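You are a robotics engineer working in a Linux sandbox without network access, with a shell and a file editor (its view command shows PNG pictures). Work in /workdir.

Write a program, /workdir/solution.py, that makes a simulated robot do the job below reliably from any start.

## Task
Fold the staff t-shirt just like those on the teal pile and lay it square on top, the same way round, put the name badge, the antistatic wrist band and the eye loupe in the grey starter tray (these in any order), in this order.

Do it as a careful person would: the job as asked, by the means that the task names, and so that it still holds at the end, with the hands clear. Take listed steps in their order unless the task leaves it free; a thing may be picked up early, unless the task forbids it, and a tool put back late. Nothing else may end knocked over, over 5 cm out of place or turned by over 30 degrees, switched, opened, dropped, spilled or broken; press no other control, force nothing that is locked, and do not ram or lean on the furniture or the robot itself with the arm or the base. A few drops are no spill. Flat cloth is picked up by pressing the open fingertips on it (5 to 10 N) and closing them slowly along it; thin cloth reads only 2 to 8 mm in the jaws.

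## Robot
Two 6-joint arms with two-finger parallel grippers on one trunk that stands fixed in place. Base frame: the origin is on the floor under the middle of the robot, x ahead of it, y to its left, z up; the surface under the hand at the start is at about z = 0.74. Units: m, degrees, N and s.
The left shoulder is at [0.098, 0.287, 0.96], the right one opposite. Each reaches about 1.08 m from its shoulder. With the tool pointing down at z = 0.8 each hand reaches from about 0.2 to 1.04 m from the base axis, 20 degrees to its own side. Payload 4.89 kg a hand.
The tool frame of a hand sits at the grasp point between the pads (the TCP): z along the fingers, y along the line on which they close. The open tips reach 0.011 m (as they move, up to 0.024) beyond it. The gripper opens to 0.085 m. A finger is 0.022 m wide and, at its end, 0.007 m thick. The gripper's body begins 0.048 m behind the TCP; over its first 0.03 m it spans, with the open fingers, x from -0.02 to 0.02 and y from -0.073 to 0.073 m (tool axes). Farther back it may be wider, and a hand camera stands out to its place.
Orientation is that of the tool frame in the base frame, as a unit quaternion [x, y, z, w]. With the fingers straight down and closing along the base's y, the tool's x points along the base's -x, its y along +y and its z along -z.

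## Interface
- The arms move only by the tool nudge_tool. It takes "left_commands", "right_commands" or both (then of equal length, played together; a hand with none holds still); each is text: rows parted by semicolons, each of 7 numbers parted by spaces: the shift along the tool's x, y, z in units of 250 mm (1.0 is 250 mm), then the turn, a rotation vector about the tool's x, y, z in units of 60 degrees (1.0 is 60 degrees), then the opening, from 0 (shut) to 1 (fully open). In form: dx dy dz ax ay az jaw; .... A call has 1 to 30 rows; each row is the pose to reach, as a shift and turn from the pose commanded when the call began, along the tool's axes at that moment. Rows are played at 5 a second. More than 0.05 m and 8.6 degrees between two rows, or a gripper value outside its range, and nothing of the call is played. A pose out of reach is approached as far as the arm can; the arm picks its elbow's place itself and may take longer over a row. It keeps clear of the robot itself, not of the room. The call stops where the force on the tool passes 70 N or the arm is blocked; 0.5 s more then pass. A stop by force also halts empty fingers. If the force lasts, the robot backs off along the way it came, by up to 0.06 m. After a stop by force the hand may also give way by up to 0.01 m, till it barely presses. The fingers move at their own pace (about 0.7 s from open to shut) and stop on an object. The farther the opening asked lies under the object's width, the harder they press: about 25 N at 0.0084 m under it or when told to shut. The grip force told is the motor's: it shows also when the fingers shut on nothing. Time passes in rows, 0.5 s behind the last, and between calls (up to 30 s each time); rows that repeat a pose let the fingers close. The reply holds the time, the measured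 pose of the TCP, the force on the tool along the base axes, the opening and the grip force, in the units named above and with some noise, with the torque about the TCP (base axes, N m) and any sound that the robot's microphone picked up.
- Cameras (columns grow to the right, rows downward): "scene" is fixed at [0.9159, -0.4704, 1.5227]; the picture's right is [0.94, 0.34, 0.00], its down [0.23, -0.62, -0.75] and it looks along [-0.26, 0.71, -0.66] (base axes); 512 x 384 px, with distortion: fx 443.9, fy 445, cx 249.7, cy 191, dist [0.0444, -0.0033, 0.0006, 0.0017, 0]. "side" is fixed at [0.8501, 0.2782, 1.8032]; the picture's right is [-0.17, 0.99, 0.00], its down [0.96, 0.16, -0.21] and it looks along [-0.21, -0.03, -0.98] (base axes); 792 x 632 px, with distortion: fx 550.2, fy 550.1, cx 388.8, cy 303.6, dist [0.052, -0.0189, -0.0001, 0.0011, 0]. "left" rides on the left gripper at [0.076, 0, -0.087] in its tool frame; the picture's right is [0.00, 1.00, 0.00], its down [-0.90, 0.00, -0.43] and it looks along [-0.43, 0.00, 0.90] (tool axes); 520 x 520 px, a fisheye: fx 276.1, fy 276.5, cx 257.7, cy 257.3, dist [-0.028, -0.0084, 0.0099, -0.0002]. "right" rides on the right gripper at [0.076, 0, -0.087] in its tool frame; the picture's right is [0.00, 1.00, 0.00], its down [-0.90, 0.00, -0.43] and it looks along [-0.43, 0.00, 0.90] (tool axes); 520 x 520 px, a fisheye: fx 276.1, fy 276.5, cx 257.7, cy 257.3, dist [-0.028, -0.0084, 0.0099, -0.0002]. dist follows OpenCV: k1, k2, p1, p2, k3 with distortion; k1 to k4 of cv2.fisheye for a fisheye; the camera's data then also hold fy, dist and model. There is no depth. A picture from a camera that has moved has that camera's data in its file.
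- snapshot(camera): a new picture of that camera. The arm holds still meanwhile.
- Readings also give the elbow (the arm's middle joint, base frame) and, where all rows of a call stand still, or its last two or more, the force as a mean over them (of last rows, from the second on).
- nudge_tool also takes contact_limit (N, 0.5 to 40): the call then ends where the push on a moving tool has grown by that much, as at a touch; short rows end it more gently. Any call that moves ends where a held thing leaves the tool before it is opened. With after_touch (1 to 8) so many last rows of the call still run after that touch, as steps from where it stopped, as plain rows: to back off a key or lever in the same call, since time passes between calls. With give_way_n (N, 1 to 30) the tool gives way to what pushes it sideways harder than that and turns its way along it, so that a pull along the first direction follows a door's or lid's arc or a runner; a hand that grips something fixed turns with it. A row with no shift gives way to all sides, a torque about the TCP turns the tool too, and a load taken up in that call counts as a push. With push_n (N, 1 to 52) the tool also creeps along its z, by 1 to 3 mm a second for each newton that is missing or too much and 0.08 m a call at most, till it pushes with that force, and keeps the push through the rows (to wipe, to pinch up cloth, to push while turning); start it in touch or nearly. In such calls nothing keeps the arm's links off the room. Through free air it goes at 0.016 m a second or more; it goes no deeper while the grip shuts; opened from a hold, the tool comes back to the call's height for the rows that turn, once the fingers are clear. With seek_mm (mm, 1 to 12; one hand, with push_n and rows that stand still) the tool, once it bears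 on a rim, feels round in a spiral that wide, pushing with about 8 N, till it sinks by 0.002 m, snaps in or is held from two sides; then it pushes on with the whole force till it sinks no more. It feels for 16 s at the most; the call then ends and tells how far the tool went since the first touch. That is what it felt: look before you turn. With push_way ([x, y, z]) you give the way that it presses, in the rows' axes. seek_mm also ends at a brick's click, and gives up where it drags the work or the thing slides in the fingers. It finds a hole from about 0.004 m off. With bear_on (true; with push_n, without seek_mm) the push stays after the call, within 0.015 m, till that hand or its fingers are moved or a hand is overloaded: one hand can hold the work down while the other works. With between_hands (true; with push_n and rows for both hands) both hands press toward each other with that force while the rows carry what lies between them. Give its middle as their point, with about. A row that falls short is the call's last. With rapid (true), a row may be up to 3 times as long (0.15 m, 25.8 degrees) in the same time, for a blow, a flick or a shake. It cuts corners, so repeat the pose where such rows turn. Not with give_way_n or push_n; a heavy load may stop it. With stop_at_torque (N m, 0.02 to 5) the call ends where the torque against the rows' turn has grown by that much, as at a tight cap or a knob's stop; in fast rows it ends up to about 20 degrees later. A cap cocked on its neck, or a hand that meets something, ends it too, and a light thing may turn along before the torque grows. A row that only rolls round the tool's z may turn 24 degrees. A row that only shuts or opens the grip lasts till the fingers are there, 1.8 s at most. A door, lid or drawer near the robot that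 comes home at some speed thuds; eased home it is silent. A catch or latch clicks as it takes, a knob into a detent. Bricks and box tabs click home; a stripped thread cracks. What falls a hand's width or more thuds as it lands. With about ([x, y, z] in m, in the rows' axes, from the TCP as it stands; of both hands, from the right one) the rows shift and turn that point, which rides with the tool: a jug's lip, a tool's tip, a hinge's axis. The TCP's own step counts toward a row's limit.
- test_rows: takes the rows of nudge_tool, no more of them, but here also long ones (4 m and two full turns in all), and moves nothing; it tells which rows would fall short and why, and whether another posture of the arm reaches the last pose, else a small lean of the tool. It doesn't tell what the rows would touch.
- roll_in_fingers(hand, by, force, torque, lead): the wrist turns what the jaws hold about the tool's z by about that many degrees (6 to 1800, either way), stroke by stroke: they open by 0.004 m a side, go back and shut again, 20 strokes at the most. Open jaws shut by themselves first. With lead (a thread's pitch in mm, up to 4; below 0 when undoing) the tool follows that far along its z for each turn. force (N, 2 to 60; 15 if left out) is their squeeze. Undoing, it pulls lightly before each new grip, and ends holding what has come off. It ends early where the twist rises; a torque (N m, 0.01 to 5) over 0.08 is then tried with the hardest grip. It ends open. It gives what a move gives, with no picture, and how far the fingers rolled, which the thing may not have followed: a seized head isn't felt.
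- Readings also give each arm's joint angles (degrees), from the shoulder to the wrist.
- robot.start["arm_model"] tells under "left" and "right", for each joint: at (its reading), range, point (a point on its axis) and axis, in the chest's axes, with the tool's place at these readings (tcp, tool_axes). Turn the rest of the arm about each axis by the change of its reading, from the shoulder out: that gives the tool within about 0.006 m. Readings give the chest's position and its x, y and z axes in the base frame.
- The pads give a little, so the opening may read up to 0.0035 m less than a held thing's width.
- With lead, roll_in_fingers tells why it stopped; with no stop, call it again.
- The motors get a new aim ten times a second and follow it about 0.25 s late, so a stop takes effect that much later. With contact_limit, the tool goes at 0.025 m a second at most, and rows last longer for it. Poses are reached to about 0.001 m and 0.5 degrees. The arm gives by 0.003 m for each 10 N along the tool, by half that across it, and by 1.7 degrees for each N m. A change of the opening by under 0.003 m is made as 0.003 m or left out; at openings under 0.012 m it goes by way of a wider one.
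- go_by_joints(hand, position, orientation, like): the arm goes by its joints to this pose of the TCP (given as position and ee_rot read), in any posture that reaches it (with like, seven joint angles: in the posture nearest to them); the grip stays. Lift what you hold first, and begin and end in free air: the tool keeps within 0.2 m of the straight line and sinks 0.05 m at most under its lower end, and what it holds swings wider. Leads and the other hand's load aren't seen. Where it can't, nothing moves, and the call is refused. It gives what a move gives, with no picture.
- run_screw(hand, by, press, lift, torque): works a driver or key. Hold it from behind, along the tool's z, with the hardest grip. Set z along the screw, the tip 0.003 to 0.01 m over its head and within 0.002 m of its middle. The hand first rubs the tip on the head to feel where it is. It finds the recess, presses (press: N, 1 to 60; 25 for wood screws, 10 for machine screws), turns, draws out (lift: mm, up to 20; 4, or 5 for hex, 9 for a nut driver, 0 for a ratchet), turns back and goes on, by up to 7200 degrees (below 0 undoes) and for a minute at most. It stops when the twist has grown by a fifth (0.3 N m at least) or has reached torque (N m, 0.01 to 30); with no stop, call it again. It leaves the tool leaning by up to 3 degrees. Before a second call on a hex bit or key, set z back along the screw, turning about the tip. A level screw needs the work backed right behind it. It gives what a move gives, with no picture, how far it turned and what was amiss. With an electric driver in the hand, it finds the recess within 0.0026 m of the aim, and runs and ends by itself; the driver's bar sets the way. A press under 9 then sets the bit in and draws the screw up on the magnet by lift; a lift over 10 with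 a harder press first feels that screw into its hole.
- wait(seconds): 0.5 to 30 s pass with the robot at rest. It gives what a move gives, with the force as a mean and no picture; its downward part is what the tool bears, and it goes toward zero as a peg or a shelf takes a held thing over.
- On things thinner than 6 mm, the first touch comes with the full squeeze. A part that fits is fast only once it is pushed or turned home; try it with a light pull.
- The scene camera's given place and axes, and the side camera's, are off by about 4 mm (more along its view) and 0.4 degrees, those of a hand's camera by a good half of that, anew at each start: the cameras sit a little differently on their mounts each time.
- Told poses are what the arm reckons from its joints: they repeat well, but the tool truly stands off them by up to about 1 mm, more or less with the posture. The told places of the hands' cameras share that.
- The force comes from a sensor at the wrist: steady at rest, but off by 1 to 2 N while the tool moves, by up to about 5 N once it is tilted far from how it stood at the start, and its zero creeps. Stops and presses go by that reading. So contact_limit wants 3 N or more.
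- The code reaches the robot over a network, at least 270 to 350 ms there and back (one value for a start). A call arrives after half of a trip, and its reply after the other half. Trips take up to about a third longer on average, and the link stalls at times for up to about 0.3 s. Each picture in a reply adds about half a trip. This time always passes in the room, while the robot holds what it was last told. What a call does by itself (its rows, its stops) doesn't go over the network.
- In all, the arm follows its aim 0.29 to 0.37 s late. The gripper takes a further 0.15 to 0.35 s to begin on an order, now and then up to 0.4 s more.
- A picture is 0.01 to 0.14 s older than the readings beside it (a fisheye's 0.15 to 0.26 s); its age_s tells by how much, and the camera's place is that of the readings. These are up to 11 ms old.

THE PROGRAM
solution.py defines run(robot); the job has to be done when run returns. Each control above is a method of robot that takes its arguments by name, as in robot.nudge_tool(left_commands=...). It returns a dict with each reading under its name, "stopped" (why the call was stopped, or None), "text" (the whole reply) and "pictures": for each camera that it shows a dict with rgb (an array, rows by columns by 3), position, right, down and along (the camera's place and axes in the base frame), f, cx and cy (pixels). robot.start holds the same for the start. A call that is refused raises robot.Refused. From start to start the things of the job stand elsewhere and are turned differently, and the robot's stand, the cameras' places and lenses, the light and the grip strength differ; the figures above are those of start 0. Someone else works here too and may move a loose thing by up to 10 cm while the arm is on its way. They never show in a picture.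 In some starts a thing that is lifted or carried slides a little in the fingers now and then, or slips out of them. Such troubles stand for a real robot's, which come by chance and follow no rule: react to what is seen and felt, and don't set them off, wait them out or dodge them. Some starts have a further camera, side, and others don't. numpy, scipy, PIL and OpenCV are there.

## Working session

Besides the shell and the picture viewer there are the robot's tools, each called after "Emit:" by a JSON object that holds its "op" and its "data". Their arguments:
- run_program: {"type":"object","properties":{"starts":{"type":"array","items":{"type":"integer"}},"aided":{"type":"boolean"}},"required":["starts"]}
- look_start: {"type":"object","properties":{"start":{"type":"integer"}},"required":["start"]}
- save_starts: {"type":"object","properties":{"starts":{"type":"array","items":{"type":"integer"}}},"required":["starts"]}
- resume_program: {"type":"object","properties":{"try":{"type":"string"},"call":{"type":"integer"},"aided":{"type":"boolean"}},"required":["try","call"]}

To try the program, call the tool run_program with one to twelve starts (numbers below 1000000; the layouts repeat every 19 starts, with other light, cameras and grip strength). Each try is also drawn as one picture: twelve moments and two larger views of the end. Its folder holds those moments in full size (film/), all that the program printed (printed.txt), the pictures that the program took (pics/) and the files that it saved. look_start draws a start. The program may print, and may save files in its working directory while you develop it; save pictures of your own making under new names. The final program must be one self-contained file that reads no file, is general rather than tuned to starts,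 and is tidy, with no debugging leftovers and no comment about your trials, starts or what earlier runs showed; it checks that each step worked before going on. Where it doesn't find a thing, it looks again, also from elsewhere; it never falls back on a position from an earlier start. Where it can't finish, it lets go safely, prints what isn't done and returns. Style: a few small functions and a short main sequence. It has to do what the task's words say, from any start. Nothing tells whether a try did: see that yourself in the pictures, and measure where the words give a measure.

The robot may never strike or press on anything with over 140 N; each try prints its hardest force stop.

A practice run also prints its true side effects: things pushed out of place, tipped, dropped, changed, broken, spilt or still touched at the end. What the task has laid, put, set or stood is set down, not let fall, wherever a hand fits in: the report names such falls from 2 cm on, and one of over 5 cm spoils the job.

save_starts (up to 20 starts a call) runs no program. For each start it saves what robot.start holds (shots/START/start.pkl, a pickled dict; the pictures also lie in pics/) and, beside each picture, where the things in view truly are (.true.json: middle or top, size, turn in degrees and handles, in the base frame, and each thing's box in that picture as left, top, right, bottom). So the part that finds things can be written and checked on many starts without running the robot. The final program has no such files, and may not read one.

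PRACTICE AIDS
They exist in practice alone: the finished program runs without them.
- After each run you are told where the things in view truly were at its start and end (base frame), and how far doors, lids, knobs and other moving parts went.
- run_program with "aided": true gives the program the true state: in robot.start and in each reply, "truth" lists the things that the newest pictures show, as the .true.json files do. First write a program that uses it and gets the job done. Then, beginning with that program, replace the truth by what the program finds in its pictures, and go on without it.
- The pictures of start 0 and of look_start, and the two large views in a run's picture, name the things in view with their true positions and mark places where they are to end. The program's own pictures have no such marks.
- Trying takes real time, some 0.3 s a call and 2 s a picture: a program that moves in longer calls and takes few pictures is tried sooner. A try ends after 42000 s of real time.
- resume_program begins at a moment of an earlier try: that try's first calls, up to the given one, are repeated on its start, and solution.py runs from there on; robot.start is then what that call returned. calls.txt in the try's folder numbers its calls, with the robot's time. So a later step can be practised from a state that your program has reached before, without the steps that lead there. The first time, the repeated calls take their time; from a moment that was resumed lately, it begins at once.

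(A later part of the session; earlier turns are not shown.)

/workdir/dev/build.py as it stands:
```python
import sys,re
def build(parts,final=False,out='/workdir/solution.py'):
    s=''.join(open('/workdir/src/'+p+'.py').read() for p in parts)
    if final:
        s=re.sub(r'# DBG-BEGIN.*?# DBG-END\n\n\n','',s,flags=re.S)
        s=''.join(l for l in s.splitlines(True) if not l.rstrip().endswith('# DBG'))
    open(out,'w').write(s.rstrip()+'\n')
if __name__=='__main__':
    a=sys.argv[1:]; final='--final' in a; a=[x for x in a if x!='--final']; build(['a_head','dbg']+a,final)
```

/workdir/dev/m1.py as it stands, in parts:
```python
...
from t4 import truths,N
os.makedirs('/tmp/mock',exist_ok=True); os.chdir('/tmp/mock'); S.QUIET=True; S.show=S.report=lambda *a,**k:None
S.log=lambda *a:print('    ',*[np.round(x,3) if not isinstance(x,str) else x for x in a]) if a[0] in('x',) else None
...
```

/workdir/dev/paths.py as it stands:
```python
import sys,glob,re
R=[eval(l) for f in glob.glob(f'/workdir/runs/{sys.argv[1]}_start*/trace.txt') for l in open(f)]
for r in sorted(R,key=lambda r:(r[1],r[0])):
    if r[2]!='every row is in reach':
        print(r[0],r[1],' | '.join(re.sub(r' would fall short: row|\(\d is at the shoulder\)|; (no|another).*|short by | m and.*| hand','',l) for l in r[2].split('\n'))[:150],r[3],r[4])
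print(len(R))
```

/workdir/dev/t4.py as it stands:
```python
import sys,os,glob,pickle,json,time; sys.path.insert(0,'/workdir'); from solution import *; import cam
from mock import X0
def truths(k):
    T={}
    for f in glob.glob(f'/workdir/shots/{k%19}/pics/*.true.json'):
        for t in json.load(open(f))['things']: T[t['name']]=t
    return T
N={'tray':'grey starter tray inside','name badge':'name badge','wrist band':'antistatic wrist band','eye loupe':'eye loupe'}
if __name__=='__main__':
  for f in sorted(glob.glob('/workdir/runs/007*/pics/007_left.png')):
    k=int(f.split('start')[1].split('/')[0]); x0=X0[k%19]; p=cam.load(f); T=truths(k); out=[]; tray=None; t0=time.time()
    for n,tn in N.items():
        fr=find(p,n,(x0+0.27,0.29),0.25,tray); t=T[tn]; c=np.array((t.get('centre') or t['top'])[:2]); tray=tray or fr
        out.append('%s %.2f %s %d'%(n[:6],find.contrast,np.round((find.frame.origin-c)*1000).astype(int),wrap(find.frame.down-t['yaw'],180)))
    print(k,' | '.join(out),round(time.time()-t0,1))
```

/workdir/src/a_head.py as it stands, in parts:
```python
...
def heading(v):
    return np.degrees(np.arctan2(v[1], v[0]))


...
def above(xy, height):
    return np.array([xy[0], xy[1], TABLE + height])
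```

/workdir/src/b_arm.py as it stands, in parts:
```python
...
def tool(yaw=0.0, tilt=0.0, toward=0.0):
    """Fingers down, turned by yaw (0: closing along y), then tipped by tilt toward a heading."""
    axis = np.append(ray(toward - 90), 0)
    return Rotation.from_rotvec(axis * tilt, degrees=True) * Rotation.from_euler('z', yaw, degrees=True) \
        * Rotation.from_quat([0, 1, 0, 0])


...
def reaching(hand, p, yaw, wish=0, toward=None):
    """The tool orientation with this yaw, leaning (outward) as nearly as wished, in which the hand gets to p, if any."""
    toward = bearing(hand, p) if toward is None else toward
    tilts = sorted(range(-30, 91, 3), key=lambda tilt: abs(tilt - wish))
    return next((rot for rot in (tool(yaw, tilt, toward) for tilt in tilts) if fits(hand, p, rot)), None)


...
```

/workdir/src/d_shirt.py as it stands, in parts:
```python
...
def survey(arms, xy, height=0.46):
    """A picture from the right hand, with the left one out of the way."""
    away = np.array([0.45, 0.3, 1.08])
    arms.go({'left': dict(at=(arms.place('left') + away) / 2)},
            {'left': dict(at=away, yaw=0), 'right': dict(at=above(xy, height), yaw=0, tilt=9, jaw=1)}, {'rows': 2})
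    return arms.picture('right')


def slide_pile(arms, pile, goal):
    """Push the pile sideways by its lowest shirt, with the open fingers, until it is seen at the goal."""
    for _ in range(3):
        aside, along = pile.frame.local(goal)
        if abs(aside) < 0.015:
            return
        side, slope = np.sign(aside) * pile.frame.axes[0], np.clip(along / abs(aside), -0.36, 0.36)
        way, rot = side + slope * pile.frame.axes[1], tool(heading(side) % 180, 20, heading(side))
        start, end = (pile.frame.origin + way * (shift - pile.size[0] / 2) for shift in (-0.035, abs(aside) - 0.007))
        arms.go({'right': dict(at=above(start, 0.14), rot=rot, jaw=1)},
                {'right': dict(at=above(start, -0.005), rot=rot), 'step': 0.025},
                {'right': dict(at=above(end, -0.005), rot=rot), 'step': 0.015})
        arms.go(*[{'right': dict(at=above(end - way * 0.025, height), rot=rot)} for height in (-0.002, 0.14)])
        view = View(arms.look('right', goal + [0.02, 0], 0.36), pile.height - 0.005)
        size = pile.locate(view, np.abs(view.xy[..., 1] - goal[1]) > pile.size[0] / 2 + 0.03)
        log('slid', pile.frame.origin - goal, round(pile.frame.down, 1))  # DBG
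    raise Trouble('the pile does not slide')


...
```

View /tmp/m.jpg

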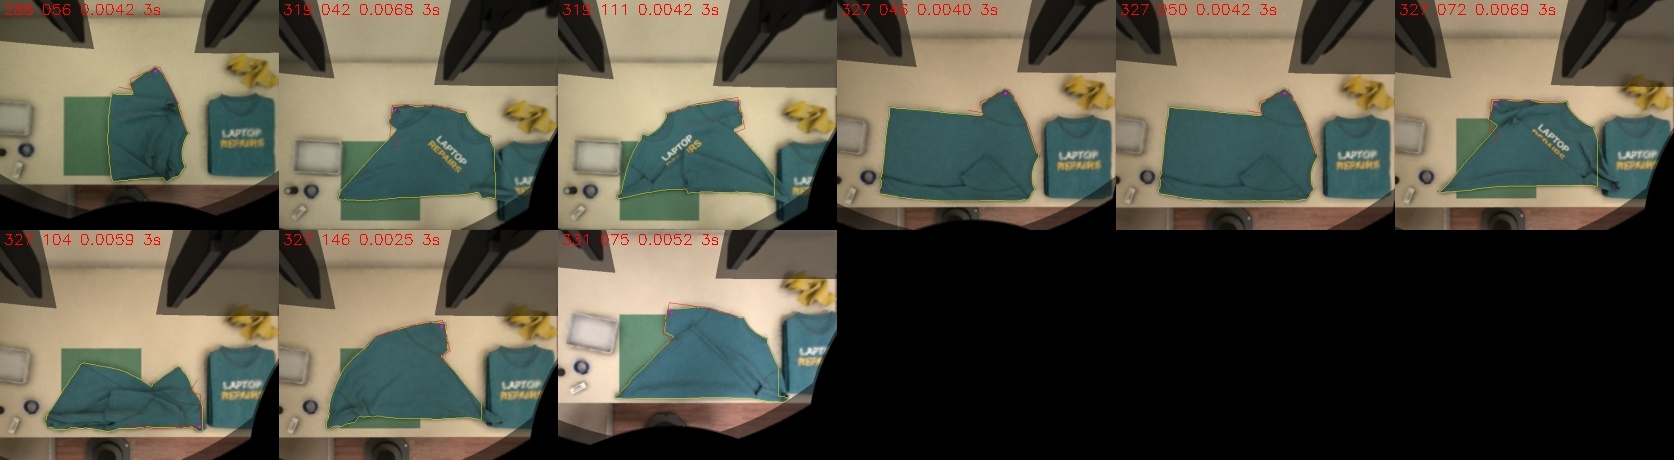

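```bash
cd /workdir; python3 - <<'E'
s=open('/workdir/src/d_shirt.py').read()
s=s.replace('''        way, rot = side + slope * pile.frame.axes[1], tool(heading(side) % 180, 20, heading(side))
        start, end = (pile.frame.origin + way * (shift - pile.size[0] / 2) for shift in (-0.035, abs(aside) - 0.007))
''','''        way = side + slope * pile.frame.axes[1]
        start, end = (pile.frame.origin + way * (shift - pile.size[0] / 2) for shift in (-0.035, abs(aside) - 0.007))
        rot = reaching('right', above(start, 0.14), heading(side) % 180, 18, heading(side))
''')
open('/workdir/src/d_shirt.py','w').write(s)
s=open('/workdir/dev/m1.py').read()
s=s.replace("S.show=S.report=lambda *a,**k:None","S.show=lambda *a,**k:None; S.report=lambda a,p:S.survey(a,p.frame.origin+[0.02,0],0.38)")
open('/workdir/dev/m1.py','w').write(s)
E
python3 dev/build.py b_arm c_see d_shirt e_things x6; cd dev; python3 m1.py 0 2 6 12 15 8 17 4 2>&1 | cut -c1-200;  python3 m1.py 0 2 12 15 8 4 --rec | tail -1; cd ..; python3 dev/pair.py 14;  python3 dev/build.py x8
```

```text
== start 0 0.425
time 215 calls 73
== start 2 0.225
time 212 calls 73
== start 6 0.475
  !! call 62 {'arms': 0.012} {'left': [0.44, -0.14, 1.16], 'right': [0.57, -0.32, 1.16]}
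time 215 calls 73
== start 12 0.525
  !! call 50 {'arms': 0.016} {'left': [0.6, 0.2, 0.88], 'right': [0.81, 0.19, 0.88]}
  !! call 60 {'arms': -0.006} {'left': [0.5, -0.07, 1.15], 'right': [0.62, -0.26, 1.16]}
time 208 calls 71
== start 15 0.225
time 213 calls 73
== start 8 0.475
  !! call 62 {'arms': 0.018} {'left': [0.44, -0.17, 1.15], 'right': [0.57, -0.35, 1.15]}
time 216 calls 73
== start 17 0.425
time 213 calls 73
== start 4 0.325
time 201 calls 69
270
0.031 (4, 1) 15 let_go/fold_over [0.4, -0.495, 0.886] [0.625, -0.566, 0.88]
0.031 (4, 1) 15 survey/look_at [0.4, -0.495, 0.886] [0.626, -0.566, 0.88]
0.034 (6, 5) 12 lay_on_pile/fold_onto_pile [0.593, 0.085, 1.155] [0.805, 0.066, 1.153]
0.04 (6, 7) 12 let_go/draw_aside [0.601, 0.202, 0.884] [0.807, 0.188, 0.881]
0.04 (6, 7) 12 survey/look_at [0.602, 0.202, 0.884] [0.808, 0.188, 0.881]
0.053 (6, 5) 12 draw_aside/fold_onto_pile [0.602, 0.177, 0.784] [0.821, 0.173, 0.783]
0.055 (6, 4) 8 lay_on_pile/fold_onto_pile [0.543, -0.01, 1.155] [0.76, -0.025, 1.155]
0.064 (6, 7) 0 lay_on_pile/fold_onto_pile [0.461, -0.055, 1.155] [0.666, -0.124, 1.155]
0.065 (6, 7) 2 lay_on_pile/fold_onto_pile [0.27, -0.189, 1.155] [0.321, -0.399, 1.155]
0.065 (6, 7) 2 pinch/take_by_corners [0.406, 0.193, 0.863] [0.618, 0.156, 0.87]
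0.065 (6, 7) 4 pinch/take_by_corners [0.406, 0.224, 0.863] [0.618, 0.189, 0.87]
0.065 (6, 7) 15 lay_on_pile/fold_onto_pile [0.27, -0.258, 1.155] [0.321, -0.468, 1.155]
0.066 (6, 1) 15 lay_on_pile/fold_onto_pile [0.258, -0.31, 1.122] [0.261, -0.534, 1.122]
0.066 (6, 7) 4 lay_on_pile/fold_onto_pile [0.381, 0.048, 1.155] [0.588, -0.016, 1.155]
```

Emit:
{"op": "run_program", "data": {"starts": [0], "aided": true}}

```text
start 0: the program ran to its end; ended at 100 s after 270 calls; force stops 0; side effects: none; picture: runs/019_start0/film.png
truly, at the start (base frame, m): teal staff t-shirt middle [0.64, -0.113, 0.784], its own corners (two of the hem, then the upper outer ends) [[0.545, -0.114, 0.744], [0.652, -0.095, 0.742], [0.55, -0.235, 0.752], [0.575, -0.048, 0.741]], the middle of its top edge [0.748, -0.153, 0.744], 12% lying open; name badge middle [0.488, 0.315, 0.748], turned 110.0 degrees; grey starter tray inside top [0.738, 0.256, 0.744], turned -106.0 degrees; antistatic wrist band middle [0.578, 0.315, 0.749], turned -102.0 degrees; eye loupe middle [0.587, 0.391, 0.757], turned -166.0 degrees
truly, at the end (base frame, m): teal staff t-shirt middle [0.64, -0.113, 0.784], its own corners (two of the hem, then the upper outer ends) [[0.545, -0.114, 0.744], [0.652, -0.095, 0.742], [0.55, -0.235, 0.752], [0.575, -0.048, 0.741]], the middle of its top edge [0.748, -0.153, 0.744], 12% lying open; name badge middle [0.488, 0.315, 0.748], turned 110.0 degrees; grey starter tray inside top [0.738, 0.256, 0.744], turned -106.0 degrees; antistatic wrist band middle [0.578, 0.315, 0.749], turned -102.0 degrees; eye loupe middle [0.587, 0.391, 0.757], turned -166.0 degrees
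```

```bash
cd /workdir; python3 dev/paths.py 019
```

```text
270
```

```bash
cd /workdir; python3 dev/build.py b_arm c_see d_shirt e_things x6
```

```text
(no output)
```

Emit:
{"op": "run_program", "data": {"starts": [354,357,345,349,369,374,362,365,380,391,394,397], "aided": true}}

```text
start 354: the program ran to its end; ended at 236 s after 65 calls; force stops 0; side effects: staff pile was pushed out of place; picture: runs/020_start354/film.png
truly, at the start (base frame, m): teal staff t-shirt middle [0.754, -0.072, 0.784], its own corners (two of the hem, then the upper outer ends) [[0.66, -0.081, 0.744], [0.765, -0.052, 0.742], [0.676, -0.201, 0.752], [0.685, -0.012, 0.741]], the middle of its top edge [0.866, -0.103, 0.744], 12% lying open; name badge middle [0.598, 0.396, 0.748], turned 164.0 degrees; grey starter tray inside top [0.87, 0.359, 0.744], turned -91.0 degrees; antistatic wrist band middle [0.682, 0.286, 0.749], turned 95.0 degrees; eye loupe middle [0.686, 0.393, 0.757], turned 89.0 degrees
truly, at the end (base frame, m): teal staff t-shirt middle [0.683, 0.036, 0.751], its own corners (two of the hem, then the upper outer ends) [[0.657, -0.047, 0.754], [0.75, -0.059, 0.778], [0.615, -0.04, 0.749], [0.73, 0.015, 0.753]], the middle of its top edge [0.679, -0.17, 0.742], 31% lying open; name badge middle [0.598, 0.396, 0.748], turned 164.0 degrees; grey starter tray inside top [0.87, 0.359, 0.744], turned -91.0 degrees; antistatic wrist band middle [0.682, 0.286, 0.749], turned 95.0 degrees; eye loupe middle [0.686, 0.393, 0.757], turned 89.0 degrees; folded teal t-shirt middle [0.666, -0.354, 0.769], turned -87.0 degrees; folded teal t-shirt middle [0.67, -0.358, 0.749], turned -90.0 degrees
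bench 0.528 0.225 [0.753, -0.634] [0.288, 0.358] 0.03 lack -0.0
pinch 4.4
pinch 5.2
diagonal 0.005 710
pinch 4.7
flat 0.004 88 crease [-0.125, -0.152]
pinch 4.7 3.1
strip 87 w [0.264, 0.283] l 0.666 skew -0.005 out 0.013
pinch 5.2 6.0
double 82 w [0.251, 0.308] l 0.368 skew -0.016 out 0.015
pinch 5.7 6.8
aside 91 w [0.255, 0.303] l 0.384 skew -0.019 out 0.015
slid [0.009, 0.016] 181.3
slid [0.009, 0.016] 181.6
slid [0.009, 0.017] 181.3
TROUBLE the pile does not slide

start 357: the program ran to its end; ended at 275 s after 74 calls; force stops 0; side effects: none; picture: runs/020_start357/film.png
truly, at the start (base frame, m): teal staff t-shirt middle [0.466, -0.092, 0.784], its own corners (two of the hem, then the upper outer ends) [[0.372, -0.086, 0.744], [0.48, -0.075, 0.742], [0.367, -0.208, 0.752], [0.407, -0.023, 0.741]], the middle of its top edge [0.571, -0.141, 0.744], 12% lying open; name badge middle [0.306, 0.328, 0.748], turned -43.0 degrees; grey starter tray inside top [0.552, 0.24, 0.744], turned -93.0 degrees; antistatic wrist band middle [0.401, 0.277, 0.749], turned -93.0 degrees; eye loupe middle [0.406, 0.361, 0.757], turned -103.0 degrees; grey starter tray middle [0.552, 0.24, 0.755], turned -93.0 degrees
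truly, at the end (base frame, m): teal staff t-shirt middle [0.419, -0.568, 0.787], its own corners (two of the hem, then the upper outer ends) [[0.436, -0.396, 0.752], [0.498, -0.437, 0.749], [0.505, -0.66, 0.78], [0.42, -0.47, 0.791]], the middle of its top edge [0.61, -0.6, 0.781], 33% lying open; name badge middle [0.306, 0.328, 0.748], turned -43.0 degrees; grey starter tray inside top [0.552, 0.24, 0.744], turned -93.0 degrees; antistatic wrist band middle [0.401, 0.277, 0.749], turned -93.0 degrees; eye loupe middle [0.406, 0.361, 0.757], turned -103.0 degrees; folded teal t-shirt middle [0.444, -0.608, 0.769], turned -89.0 degrees; folded teal t-shirt middle [0.452, -0.61, 0.749], turned -91.0 degrees; grey starter tray middle [0.552, 0.24, 0.755], turned -93.0 degrees
bench 0.244 0.119 [0.446, -0.606] [0.284, 0.356] 0.034 lack 0.132
slid [-0.001, 0.004] 181.5
pinch 3.2
pinch 5.2
diagonal 0.006 898
pinch 5.2
flat 0.005 89 crease [-0.133, -0.15]
pinch 4.0 4.4
strip 89 w [0.27, 0.284] l 0.652 skew -0.012 out 0.011
pinch 6.8 6.4
double 90 w [0.261, 0.313] l 0.37 skew -0.007 out 0.015
pinch 7.6 8.0
aside 90 w [0.266, 0.306] l 0.394 skew -0.008 out 0.015
slid [-0.004, 0.0] 183.6
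pinch 3.2 4.4
laid over [0.012, 0.024] [0.11, 0.042] print [-0.008, 0.002] 7
slid [-0.014, 0.013] 184.7

start 345: the program ran to its end; ended at 193 s after 48 calls; force stops 0; side effects: staff tee is still touched; picture: runs/020_start345/film.png
truly, at the start (base frame, m): teal staff t-shirt middle [0.625, -0.138, 0.784], its own corners (two of the hem, then the upper outer ends) [[0.531, -0.125, 0.744], [0.64, -0.122, 0.742], [0.518, -0.245, 0.752], [0.572, -0.064, 0.741]], the middle of its top edge [0.726, -0.195, 0.744], 12% lying open; name badge middle [0.495, 0.344, 0.748], turned 163.0 degrees; grey starter tray inside top [0.726, 0.388, 0.744], turned -95.0 degrees; antistatic wrist band middle [0.585, 0.312, 0.749], turned -86.0 degrees; eye loupe middle [0.575, 0.43, 0.757], turned -67.0 degrees
truly, at the end (base frame, m): teal staff t-shirt middle [0.607, -0.236, 0.75], its own corners (two of the hem, then the upper outer ends) [[0.565, -0.312, 0.774], [0.664, -0.356, 0.763], [0.543, -0.324, 0.766], [0.651, -0.26, 0.745]], the middle of its top edge [0.577, -0.443, 0.742], 32% lying open; name badge middle [0.495, 0.344, 0.748], turned 163.0 degrees; grey starter tray inside top [0.726, 0.388, 0.744], turned -95.0 degrees; antistatic wrist band middle [0.585, 0.312, 0.749], turned -86.0 degrees; eye loupe middle [0.575, 0.43, 0.757], turned -67.0 degrees
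bench 0.428 0.225 [0.65, -0.634] [0.288, 0.36] 0.027 lack -0.0
pinch 6.0
pinch 6.0
diagonal 0.005 763
pinch 5.3
flat 0.004 87 crease [-0.132, -0.149]
pinch 4.8 4.4
strip 87 w [0.272, 0.28] l 0.66 skew 0.004 out 0.011
pinch 4.4 4.4
double 82 w [0.263, 0.324] l 0.378 skew -0.022 out 0.016
pinch 2.1 7.6
again 0.0
TROUBLE the left hand holds no cloth

start 349: the program ran to its end; ended at 280 s after 75 calls; force stops 0; side effects: none; picture: runs/020_start349/film.png
truly, at the start (base frame, m): teal staff t-shirt middle [0.732, -0.124, 0.784], its own corners (two of the hem, then the upper outer ends) [[0.637, -0.124, 0.744], [0.744, -0.106, 0.742], [0.641, -0.246, 0.752], [0.668, -0.058, 0.741]], the middle of its top edge [0.84, -0.165, 0.744], 12% lying open; name badge middle [0.533, 0.363, 0.748], turned -72.0 degrees; grey starter tray inside top [0.777, 0.305, 0.744], turned -96.0 degrees; antistatic wrist band middle [0.616, 0.274, 0.749], turned -109.0 degrees; eye loupe middle [0.617, 0.39, 0.757], turned -88.0 degrees; grey starter tray middle [0.777, 0.305, 0.755], turned -96.0 degrees
truly, at the end (base frame, m): teal staff t-shirt middle [0.666, -0.597, 0.784], its own corners (two of the hem, then the upper outer ends) [[0.65, -0.451, 0.742], [0.718, -0.492, 0.742], [0.711, -0.647, 0.78], [0.677, -0.591, 0.788]], the middle of its top edge [0.874, -0.635, 0.781], 32% lying open; name badge middle [0.533, 0.363, 0.748], turned -72.0 degrees; grey starter tray inside top [0.777, 0.305, 0.744], turned -96.0 degrees; antistatic wrist band middle [0.616, 0.274, 0.749], turned -109.0 degrees; eye loupe middle [0.617, 0.39, 0.757], turned -88.0 degrees; folded teal t-shirt middle [0.707, -0.645, 0.769], turned -90.0 degrees; folded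 teal t-shirt middle [0.714, -0.647, 0.749], turned -92.0 degrees
bench 0.484 0.185 [0.706, -0.636] [0.284, 0.356] 0.036 lack 0.036
slid [-0.001, 0.006] 180.0
pinch 5.9
pinch 5.3
diagonal 0.005 887
pinch 4.8
flat 0.004 89 crease [-0.146, -0.158]
pinch 6.4 4.0
strip 88 w [0.261, 0.286] l 0.669 skew -0.001 out 0.01
pinch 5.9 5.5
double 87 w [0.256, 0.309] l 0.37 skew -0.007 out 0.013
pinch 7.3 7.7
aside 91 w [0.271, 0.297] l 0.381 skew -0.015 out 0.01
slid [0.011, -0.0] 182.2
pinch 3.3 5.9
laid over [-0.005, 0.025] [0.075, 0.036] print [0.0, 0.014] 7
slid [-0.013, 0.011] 178.8

start 369: the program ran to its end; ended at 312 s after 83 calls; force stops 0; side effects: none; picture: runs/020_start369/film.png
truly, at the start (base frame, m): teal staff t-shirt middle [0.698, -0.095, 0.784], its own corners (two of the hem, then the upper outer ends) [[0.604, -0.087, 0.744], [0.712, -0.079, 0.742], [0.596, -0.207, 0.752], [0.641, -0.024, 0.741]], the middle of its top edge [0.801, -0.147, 0.744], 12% lying open; name badge middle [0.548, 0.323, 0.748], turned -63.0 degrees; grey starter tray inside top [0.786, 0.256, 0.744], turned -101.0 degrees; antistatic wrist band middle [0.639, 0.311, 0.749], turned -63.0 degrees; eye loupe middle [0.618, 0.411, 0.757], turned -71.0 degrees; grey starter tray middle [0.786, 0.256, 0.755], turned -101.0 degrees
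truly, at the end (base frame, m): teal staff t-shirt middle [0.682, -0.594, 0.785], its own corners (two of the hem, then the upper outer ends) [[0.685, -0.474, 0.742], [0.725, -0.447, 0.745], [0.704, -0.616, 0.789], [0.688, -0.602, 0.795]], the middle of its top edge [0.878, -0.63, 0.792], 30% lying open; name badge middle [0.548, 0.323, 0.748], turned -63.0 degrees; grey starter tray inside top [0.786, 0.256, 0.744], turned -101.0 degrees; antistatic wrist band middle [0.639, 0.311, 0.749], turned -63.0 degrees; eye loupe middle [0.618, 0.411, 0.757], turned -71.0 degrees; folded teal t-shirt middle [0.704, -0.647, 0.769], turned -85.0 degrees; folded teal t-shirt middle [0.709, -0.644, 0.749], turned -87.0 degrees; yellow screen cloth middle [0.988, -0.684, 0.761], its own corners [[0.992, -0.575, 0.742], [1.041, -0.655, 0.747], [0.913, -0.786, 0.741], [0.944, -0.651, 0.741]], 21% lying open
bench 0.482 0.13 [0.705, -0.636] [0.284, 0.354] 0.032 lack 0.091
slid [-0.001, 0.003] 181.2
pinch 5.3
pinch 4.8
diagonal 0.005 877
pinch 4.4
flat 0.005 87 crease [-0.135, -0.159]
pinch 3.9 3.2
strip 88 w [0.266, 0.274] l 0.669 skew -0.008 out 0.009
pinch 5.3 5.3
double 92 w [0.26, 0.295] l 0.377 skew -0.009 out 0.015
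pinch 7.6 7.6
aside 91 w [0.262, 0.296] l 0.383 skew -0.008 out 0.012
slid [0.008, 0.013] 183.6
pinch 3.7 3.7
laid over [0.006, 0.034] [0.11, 0.022] print [0.001, -0.009] -1
slid [-0.001, 0.02] 183.4
slid [-0.001, 0.017] 183.4
slid [-0.001, 0.016] 184.9
TROUBLE the pile does not slide

start 374: the program ran to its end; ended at 266 s after 71 calls; force stops 0; side effects: none; picture: runs/020_start374/film.png
truly, at the start (base frame, m): teal staff t-shirt middle [0.433, -0.145, 0.784], its own corners (two of the hem, then the upper outer ends) [[0.338, -0.138, 0.744], [0.446, -0.128, 0.742], [0.332, -0.259, 0.752], [0.375, -0.075, 0.741]], the middle of its top edge [0.537, -0.196, 0.744], 12% lying open; name badge middle [0.316, 0.31, 0.748], turned -118.0 degrees; grey starter tray inside top [0.537, 0.411, 0.744], turned -87.0 degrees; antistatic wrist band middle [0.403, 0.276, 0.749], turned -83.0 degrees; eye loupe middle [0.403, 0.391, 0.757], turned -4.0 degrees; grey starter tray middle [0.537, 0.411, 0.755], turned -87.0 degrees
truly, at the end (base frame, m): teal staff t-shirt middle [0.422, -0.558, 0.786], its own corners (two of the hem, then the upper outer ends) [[0.363, -0.428, 0.744], [0.491, -0.424, 0.752], [0.479, -0.655, 0.787], [0.425, -0.545, 0.788]], the middle of its top edge [0.545, -0.618, 0.79], 29% lying open; name badge middle [0.316, 0.31, 0.748], turned -118.0 degrees; grey starter tray inside top [0.537, 0.411, 0.744], turned -87.0 degrees; antistatic wrist band middle [0.403, 0.276, 0.749], turned -83.0 degrees; eye loupe middle [0.403, 0.391, 0.757], turned -4.0 degrees; folded teal t-shirt middle [0.442, -0.621, 0.769], turned -91.0 degrees; folded teal t-shirt middle [0.447, -0.629, 0.749], turned -94.0 degrees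; grey starter tray middle [0.537, 0.411, 0.755], turned -87.0 degrees
bench 0.244 0.225 [0.448, -0.618] [0.285, 0.354] 0.034 lack 0.014
pinch 4.3
pinch 4.8
diagonal 0.006 863
pinch 5.3
flat 0.005 87 crease [-0.141, -0.153]
pinch 4.8 3.1
strip 86 w [0.281, 0.276] l 0.669 skew -0.007 out 0.009
pinch 4.3 4.8
double 88 w [0.268, 0.298] l 0.376 skew 0.001 out 0.012
pinch 7.7 7.9
aside 89 w [0.273, 0.298] l 0.387 skew -0.007 out 0.01
slid [-0.006, 0.014] 182.4
pinch 4.3 3.6
laid over [0.006, 0.003] [0.114, 0.032] print [0.01, -0.006] 3
slid [-0.022, 0.012] 180.0

start 362: the program ran to its end; ended at 318 s after 83 calls; force stops 0; side effects: none; picture: runs/020_start362/film.png
truly, at the start (base frame, m): teal staff t-shirt middle [0.677, -0.188, 0.784], its own corners (two of the hem, then the upper outer ends) [[0.583, -0.177, 0.745], [0.691, -0.172, 0.742], [0.571, -0.298, 0.752], [0.622, -0.115, 0.741]], the middle of its top edge [0.778, -0.243, 0.744], 12% lying open; name badge middle [0.503, 0.354, 0.748], turned -145.0 degrees; grey starter tray inside top [0.739, 0.326, 0.744], turned -82.0 degrees; antistatic wrist band middle [0.589, 0.281, 0.749], turned 7.0 degrees; eye loupe middle [0.608, 0.432, 0.757], turned -14.0 degrees
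truly, at the end (base frame, m): teal staff t-shirt middle [0.627, -0.575, 0.785], its own corners (two of the hem, then the upper outer ends) [[0.578, -0.35, 0.747], [0.701, -0.452, 0.748], [0.662, -0.61, 0.795], [0.666, -0.573, 0.79]], the middle of its top edge [0.781, -0.627, 0.795], 33% lying open; name badge middle [0.503, 0.354, 0.748], turned -145.0 degrees; grey starter tray inside top [0.739, 0.328, 0.744], turned -82.0 degrees; antistatic wrist band middle [0.589, 0.281, 0.749], turned 7.0 degrees; eye loupe middle [0.608, 0.432, 0.757], turned -14.0 degrees; folded teal t-shirt middle [0.646, -0.621, 0.769], turned -87.0 degrees; folded teal t-shirt middle [0.651, -0.621, 0.749], turned -89.0 degrees
bench 0.434 0.201 [0.642, -0.621] [0.286, 0.356] 0.036 lack 0.036
slid [0.001, 0.004] 180.0
pinch 6.0
pinch 6.4
diagonal 0.004 806
pinch 5.6
flat 0.004 89 crease [-0.154, -0.149]
pinch 4.0 3.2
strip 86 w [0.275, 0.288] l 0.667 skew 0.015 out 0.009
pinch 5.6 3.2
double 88 w [0.26, 0.328] l 0.378 skew -0.028 out 0.018
pinch 6.4 4.8
aside 90 w [0.268, 0.321] l 0.39 skew -0.03 out 0.015
slid [0.0, 0.001] 181.9
pinch 3.6 3.6
laid over [-0.002, 0.036] [0.137, 0.037] print [-0.006, -0.011] 0
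slid [-0.0, 0.019] 181.6
slid [-0.001, 0.017] 181.1
slid [0.001, 0.017] 181.1
TROUBLE the pile does not slide

start 365: the program ran to its end; ended at 241 s after 63 calls; force stops 0; side effects: staff pile was pushed out of place; picture: runs/020_start365/film.png
truly, at the start (base frame, m): teal staff t-shirt middle [0.553, -0.156, 0.784], its own corners (two of the hem, then the upper outer ends) [[0.458, -0.149, 0.744], [0.566, -0.139, 0.742], [0.452, -0.27, 0.752], [0.495, -0.086, 0.741]], the middle of its top edge [0.657, -0.207, 0.744], 12% lying open; name badge middle [0.384, 0.349, 0.748], turned 157.0 degrees; grey starter tray inside top [0.649, 0.383, 0.744], turned -98.0 degrees; antistatic wrist band middle [0.465, 0.276, 0.749], turned -81.0 degrees; eye loupe middle [0.453, 0.423, 0.757], turned -40.0 degrees
truly, at the end (base frame, m): teal staff t-shirt middle [0.506, 0.036, 0.751], its own corners (two of the hem, then the upper outer ends) [[0.458, -0.09, 0.751], [0.595, -0.015, 0.749], [0.459, -0.062, 0.757], [0.549, 0.02, 0.751]], the middle of its top edge [0.497, -0.17, 0.742], 30% lying open; name badge middle [0.384, 0.349, 0.748], turned 157.0 degrees; grey starter tray inside top [0.649, 0.383, 0.744], turned -98.0 degrees; antistatic wrist band middle [0.465, 0.276, 0.749], turned -81.0 degrees; eye loupe middle [0.453, 0.423, 0.757], turned -40.0 degrees; folded teal t-shirt middle [0.548, -0.353, 0.769], turned -87.0 degrees; folded teal t-shirt middle [0.553, -0.357, 0.749], turned -90.0 degrees; grey starter tray middle [0.649, 0.383, 0.755], turned -98.0 degrees
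bench 0.334 0.225 [0.553, -0.635] [0.282, 0.354] 0.032 lack -0.004
pinch 5.2
pinch 6.0
diagonal 0.004 903
pinch 5.2
flat 0.004 85 crease [-0.131, -0.16]
pinch 4.8 4.0
strip 87 w [0.272, 0.273] l 0.666 skew -0.011 out 0.012
pinch 6.4 7.2
double 90 w [0.257, 0.298] l 0.374 skew -0.004 out 0.014
pinch 6.8 7.6
aside 91 w [0.265, 0.288] l 0.383 skew -0.004 out 0.013
slid [-0.006, 0.016] 181.3
slid [-0.008, 0.016] 181.3
slid [-0.008, 0.016] 181.4
TROUBLE the pile does not slide

start 380: the program ran to its end; ended at 284 s after 77 calls; force stops 0; side effects: none; picture: runs/020_start380/film.png
truly, at the start (base frame, m): teal staff t-shirt middle [0.639, -0.113, 0.784], its own corners (two of the hem, then the upper outer ends) [[0.545, -0.114, 0.744], [0.652, -0.095, 0.742], [0.55, -0.235, 0.752], [0.575, -0.048, 0.741]], the middle of its top edge [0.748, -0.154, 0.744], 12% lying open; name badge middle [0.488, 0.315, 0.748], turned 110.0 degrees; grey starter tray inside top [0.738, 0.255, 0.744], turned -106.0 degrees; antistatic wrist band middle [0.578, 0.314, 0.749], turned -102.0 degrees; eye loupe middle [0.587, 0.391, 0.757], turned -166.0 degrees; grey starter tray middle [0.738, 0.255, 0.755], turned -106.0 degrees
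truly, at the end (base frame, m): teal staff t-shirt middle [0.611, -0.598, 0.786], its own corners (two of the hem, then the upper outer ends) [[0.565, -0.483, 0.741], [0.661, -0.427, 0.752], [0.647, -0.659, 0.78], [0.603, -0.624, 0.788]], the middle of its top edge [0.813, -0.636, 0.784], 32% lying open; name badge middle [0.488, 0.315, 0.748], turned 110.0 degrees; grey starter tray inside top [0.738, 0.255, 0.744], turned -106.0 degrees; antistatic wrist band middle [0.578, 0.314, 0.749], turned -102.0 degrees; eye loupe middle [0.587, 0.391, 0.757], turned -166.0 degrees; folded teal t-shirt middle [0.655, -0.64, 0.769], turned -86.0 degrees; folded teal t-shirt middle [0.66, -0.639, 0.749], turned -88.0 degrees; yellow screen cloth middle [0.938, -0.684, 0.761], its own corners [[0.942, -0.575, 0.742], [0.991, -0.655, 0.747], [0.863, -0.786, 0.741], [0.894, -0.651, 0.741]], 21% lying open
bench 0.428 0.127 [0.649, -0.636] [0.284, 0.354] 0.04 lack 0.094
slid [-0.001, 0.002] 181.3
pinch 4.0
pinch 4.3
diagonal 0.005 926
pinch 4.0
flat 0.006 88 crease [-0.136, -0.155]
pinch 4.3 4.0
strip 89 w [0.264, 0.276] l 0.679 skew -0.008 out 0.01
pinch 3.7 3.1
double 91 w [0.256, 0.286] l 0.367 skew 0.002 out 0.01
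pinch 6.8 6.8
aside 90 w [0.263, 0.282] l 0.373 skew -0.006 out 0.01
slid [0.01, -0.008] 184.0
pinch 5.3 6.5
laid over [-0.007, 0.007] [0.099, 0.035] print [0.002, 0.016] 1
slid [-0.019, 0.02] 183.3
TROUBLE stopped in row 4 (right hand): the held thing left the tool; the commanded pose is now the measured one

start 391: the program ran to its end; ended at 303 s after 83 calls; force stops 0; side effects: none; picture: runs/020_start391/film.png
truly, at the start (base frame, m): teal staff t-shirt middle [0.521, -0.081, 0.784], its own corners (two of the hem, then the upper outer ends) [[0.427, -0.079, 0.744], [0.534, -0.063, 0.742], [0.428, -0.2, 0.752], [0.459, -0.014, 0.741]], the middle of its top edge [0.628, -0.125, 0.744], 12% lying open; name badge middle [0.417, 0.381, 0.748], turned 149.0 degrees; grey starter tray inside top [0.637, 0.309, 0.744], turned -102.0 degrees; antistatic wrist band middle [0.492, 0.292, 0.749], turned -111.0 degrees; eye loupe middle [0.508, 0.44, 0.757], turned -168.0 degrees; grey starter tray middle [0.637, 0.309, 0.755], turned -102.0 degrees
truly, at the end (base frame, m): teal staff t-shirt middle [0.522, -0.599, 0.783], its own corners (two of the hem, then the upper outer ends) [[0.494, -0.477, 0.742], [0.532, -0.502, 0.741], [0.61, -0.735, 0.78], [0.555, -0.591, 0.788]], the middle of its top edge [0.738, -0.621, 0.781], 31% lying open; name badge middle [0.417, 0.381, 0.748], turned 149.0 degrees; grey starter tray inside top [0.637, 0.309, 0.744], turned -102.0 degrees; antistatic wrist band middle [0.492, 0.292, 0.749], turned -111.0 degrees; eye loupe middle [0.508, 0.44, 0.757], turned -168.0 degrees; folded teal t-shirt middle [0.572, -0.646, 0.769], turned -80.0 degrees; folded teal t-shirt middle [0.576, -0.64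, 0.749], turned -82.0 degrees; grey starter tray middle [0.637, 0.309, 0.755], turned -102.0 degrees
bench 0.332 0.182 [0.552, -0.635] [0.286, 0.356] 0.033 lack 0.041
slid [0.0, 0.007] 180.0
pinch 3.9
pinch 4.7
diagonal 0.006 928
pinch 6.2
flat 0.005 89 crease [-0.143, -0.143]
pinch 3.5 3.9
strip 87 w [0.266, 0.287] l 0.662 skew 0.0 out 0.009
pinch 3.9 4.3
double 90 w [0.255, 0.32] l 0.379 skew -0.008 out 0.017
pinch 7.4 7.4
aside 90 w [0.261, 0.314] l 0.384 skew -0.018 out 0.015
slid [-0.006, -0.001] 182.5
pinch 6.6 4.7
laid over [-0.006, 0.016] [0.119, 0.054] print [0.01, 0.008] -2
slid [-0.01, 0.029] -172.9
slid [-0.006, 0.024] -171.6
slid [-0.004, 0.023] -171.0
TROUBLE the pile does not slide

start 394: the program ran to its end; ended at 165 s after 45 calls; force stops 0; side effects: staff tee is still touched; picture: runs/020_start394/film.png
truly, at the start (base frame, m): teal staff t-shirt middle [0.75, -0.085, 0.784], its own corners (two of the hem, then the upper outer ends) [[0.656, -0.088, 0.744], [0.762, -0.067, 0.742], [0.662, -0.209, 0.752], [0.685, -0.021, 0.741]], the middle of its top edge [0.859, -0.124, 0.744], 12% lying open; name badge middle [0.545, 0.4, 0.748], turned 148.0 degrees; grey starter tray inside top [0.768, 0.385, 0.744], turned -83.0 degrees; antistatic wrist band middle [0.631, 0.333, 0.749], turned -88.0 degrees; eye loupe middle [0.622, 0.429, 0.757], turned -103.0 degrees
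truly, at the end (base frame, m): teal staff t-shirt middle [0.646, -0.183, 0.79], its own corners (two of the hem, then the upper outer ends) [[0.627, -0.108, 0.985], [0.674, -0.095, 0.962], [0.599, -0.324, 0.77], [0.693, -0.248, 0.751]], the middle of its top edge [0.639, -0.432, 0.742], 33% lying open; name badge middle [0.545, 0.4, 0.748], turned 148.0 degrees; grey starter tray inside top [0.768, 0.385, 0.744], turned -83.0 degrees; antistatic wrist band middle [0.631, 0.333, 0.749], turned -88.0 degrees; eye loupe middle [0.622, 0.429, 0.757], turned -103.0 degrees
bench 0.476 0.225 [0.699, -0.576] [0.287, 0.357] 0.034 lack 0.057
slid [0.001, 0.005] 184.1
pinch 6.1
pinch 3.2
diagonal 0.005 786
pinch 5.3
flat 0.004 88 crease [-0.136, -0.166]
pinch 5.3 4.4
strip 89 w [0.273, 0.269] l 0.674 skew -0.012 out 0.012
pinch 5.3 3.6
, approached as far as the arm can: row 12 (row 12: the arm would meet the other arm; short by 0.007 m and 0.0 degrees)
right_posi
TROUBLE an arm cannot follow its path

start 397: the program ran to its end; ended at 343 s after 91 calls; force stops 0; side effects: none; picture: runs/020_start397/film.png
truly, at the start (base frame, m): teal staff t-shirt middle [0.682, -0.116, 0.784], its own corners (two of the hem, then the upper outer ends) [[0.588, -0.106, 0.744], [0.696, -0.1, 0.742], [0.578, -0.227, 0.752], [0.627, -0.044, 0.741]], the middle of its top edge [0.785, -0.17, 0.744], 12% lying open; name badge middle [0.497, 0.373, 0.748], turned -125.0 degrees; grey starter tray inside top [0.728, 0.304, 0.744], turned -70.0 degrees; antistatic wrist band middle [0.576, 0.325, 0.749], turned -95.0 degrees; eye loupe middle [0.556, 0.474, 0.757], turned 119.0 degrees; grey starter tray middle [0.728, 0.304, 0.755], turned -70.0 degrees
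truly, at the end (base frame, m): teal staff t-shirt middle [0.605, -0.496, 0.777], its own corners (two of the hem, then the upper outer ends) [[0.403, -0.3, 0.653], [0.724, -0.384, 0.745], [0.676, -0.629, 0.781], [0.639, -0.441, 0.787]], the middle of its top edge [0.819, -0.464, 0.774], 33% lying open; name badge middle [0.497, 0.373, 0.748], turned -125.0 degrees; grey starter tray inside top [0.728, 0.304, 0.744], turned -70.0 degrees; antistatic wrist band middle [0.576, 0.325, 0.749], turned -95.0 degrees; eye loupe middle [0.556, 0.474, 0.757], turned 119.0 degrees; folded teal t-shirt middle [0.643, -0.571, 0.769], turned -80.0 degrees; folded teal t-shirt middle [0.647, -0.566, 0.749], turned -82.0 degrees
bench 0.432 0.172 [0.653, -0.563] [0.287, 0.358] 0.031 lack 0.123
slid [0.001, 0.006] -174.3
pinch 7.2
TROUBLE stopped in row 18 (right hand): the held thing left the tool; the commanded pose is now the measured one
pinch 8.0
pinch 5.2
diagonal 0.003 828
pinch 3.2
flat 0.008 95 crease [-0.17, -0.096]
pinch 2.4 4.8
strip 84 w [0.25, 0.299] l 0.632 skew 0.022 out 0.026
pinch 5.6 6.4
double 87 w [0.284, 0.336] l 0.394 skew -0.022 out 0.011
pinch 4.8 6.8
aside 90 w [0.298, 0.342] l 0.407 skew -0.018 out 0.011
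slid [0.005, 0.008] -171.3
pinch 0.0 3.2
again 3.6
laid over [0.001, 0.029] [0.085, 0.01] print [0.05, -0.018] 1
slid [-0.02, 0.029] -170.5
slid [-0.02, 0.029] -170.2
slid [-0.021, 0.028] -170.3
TROUBLE the pile does not slide
```

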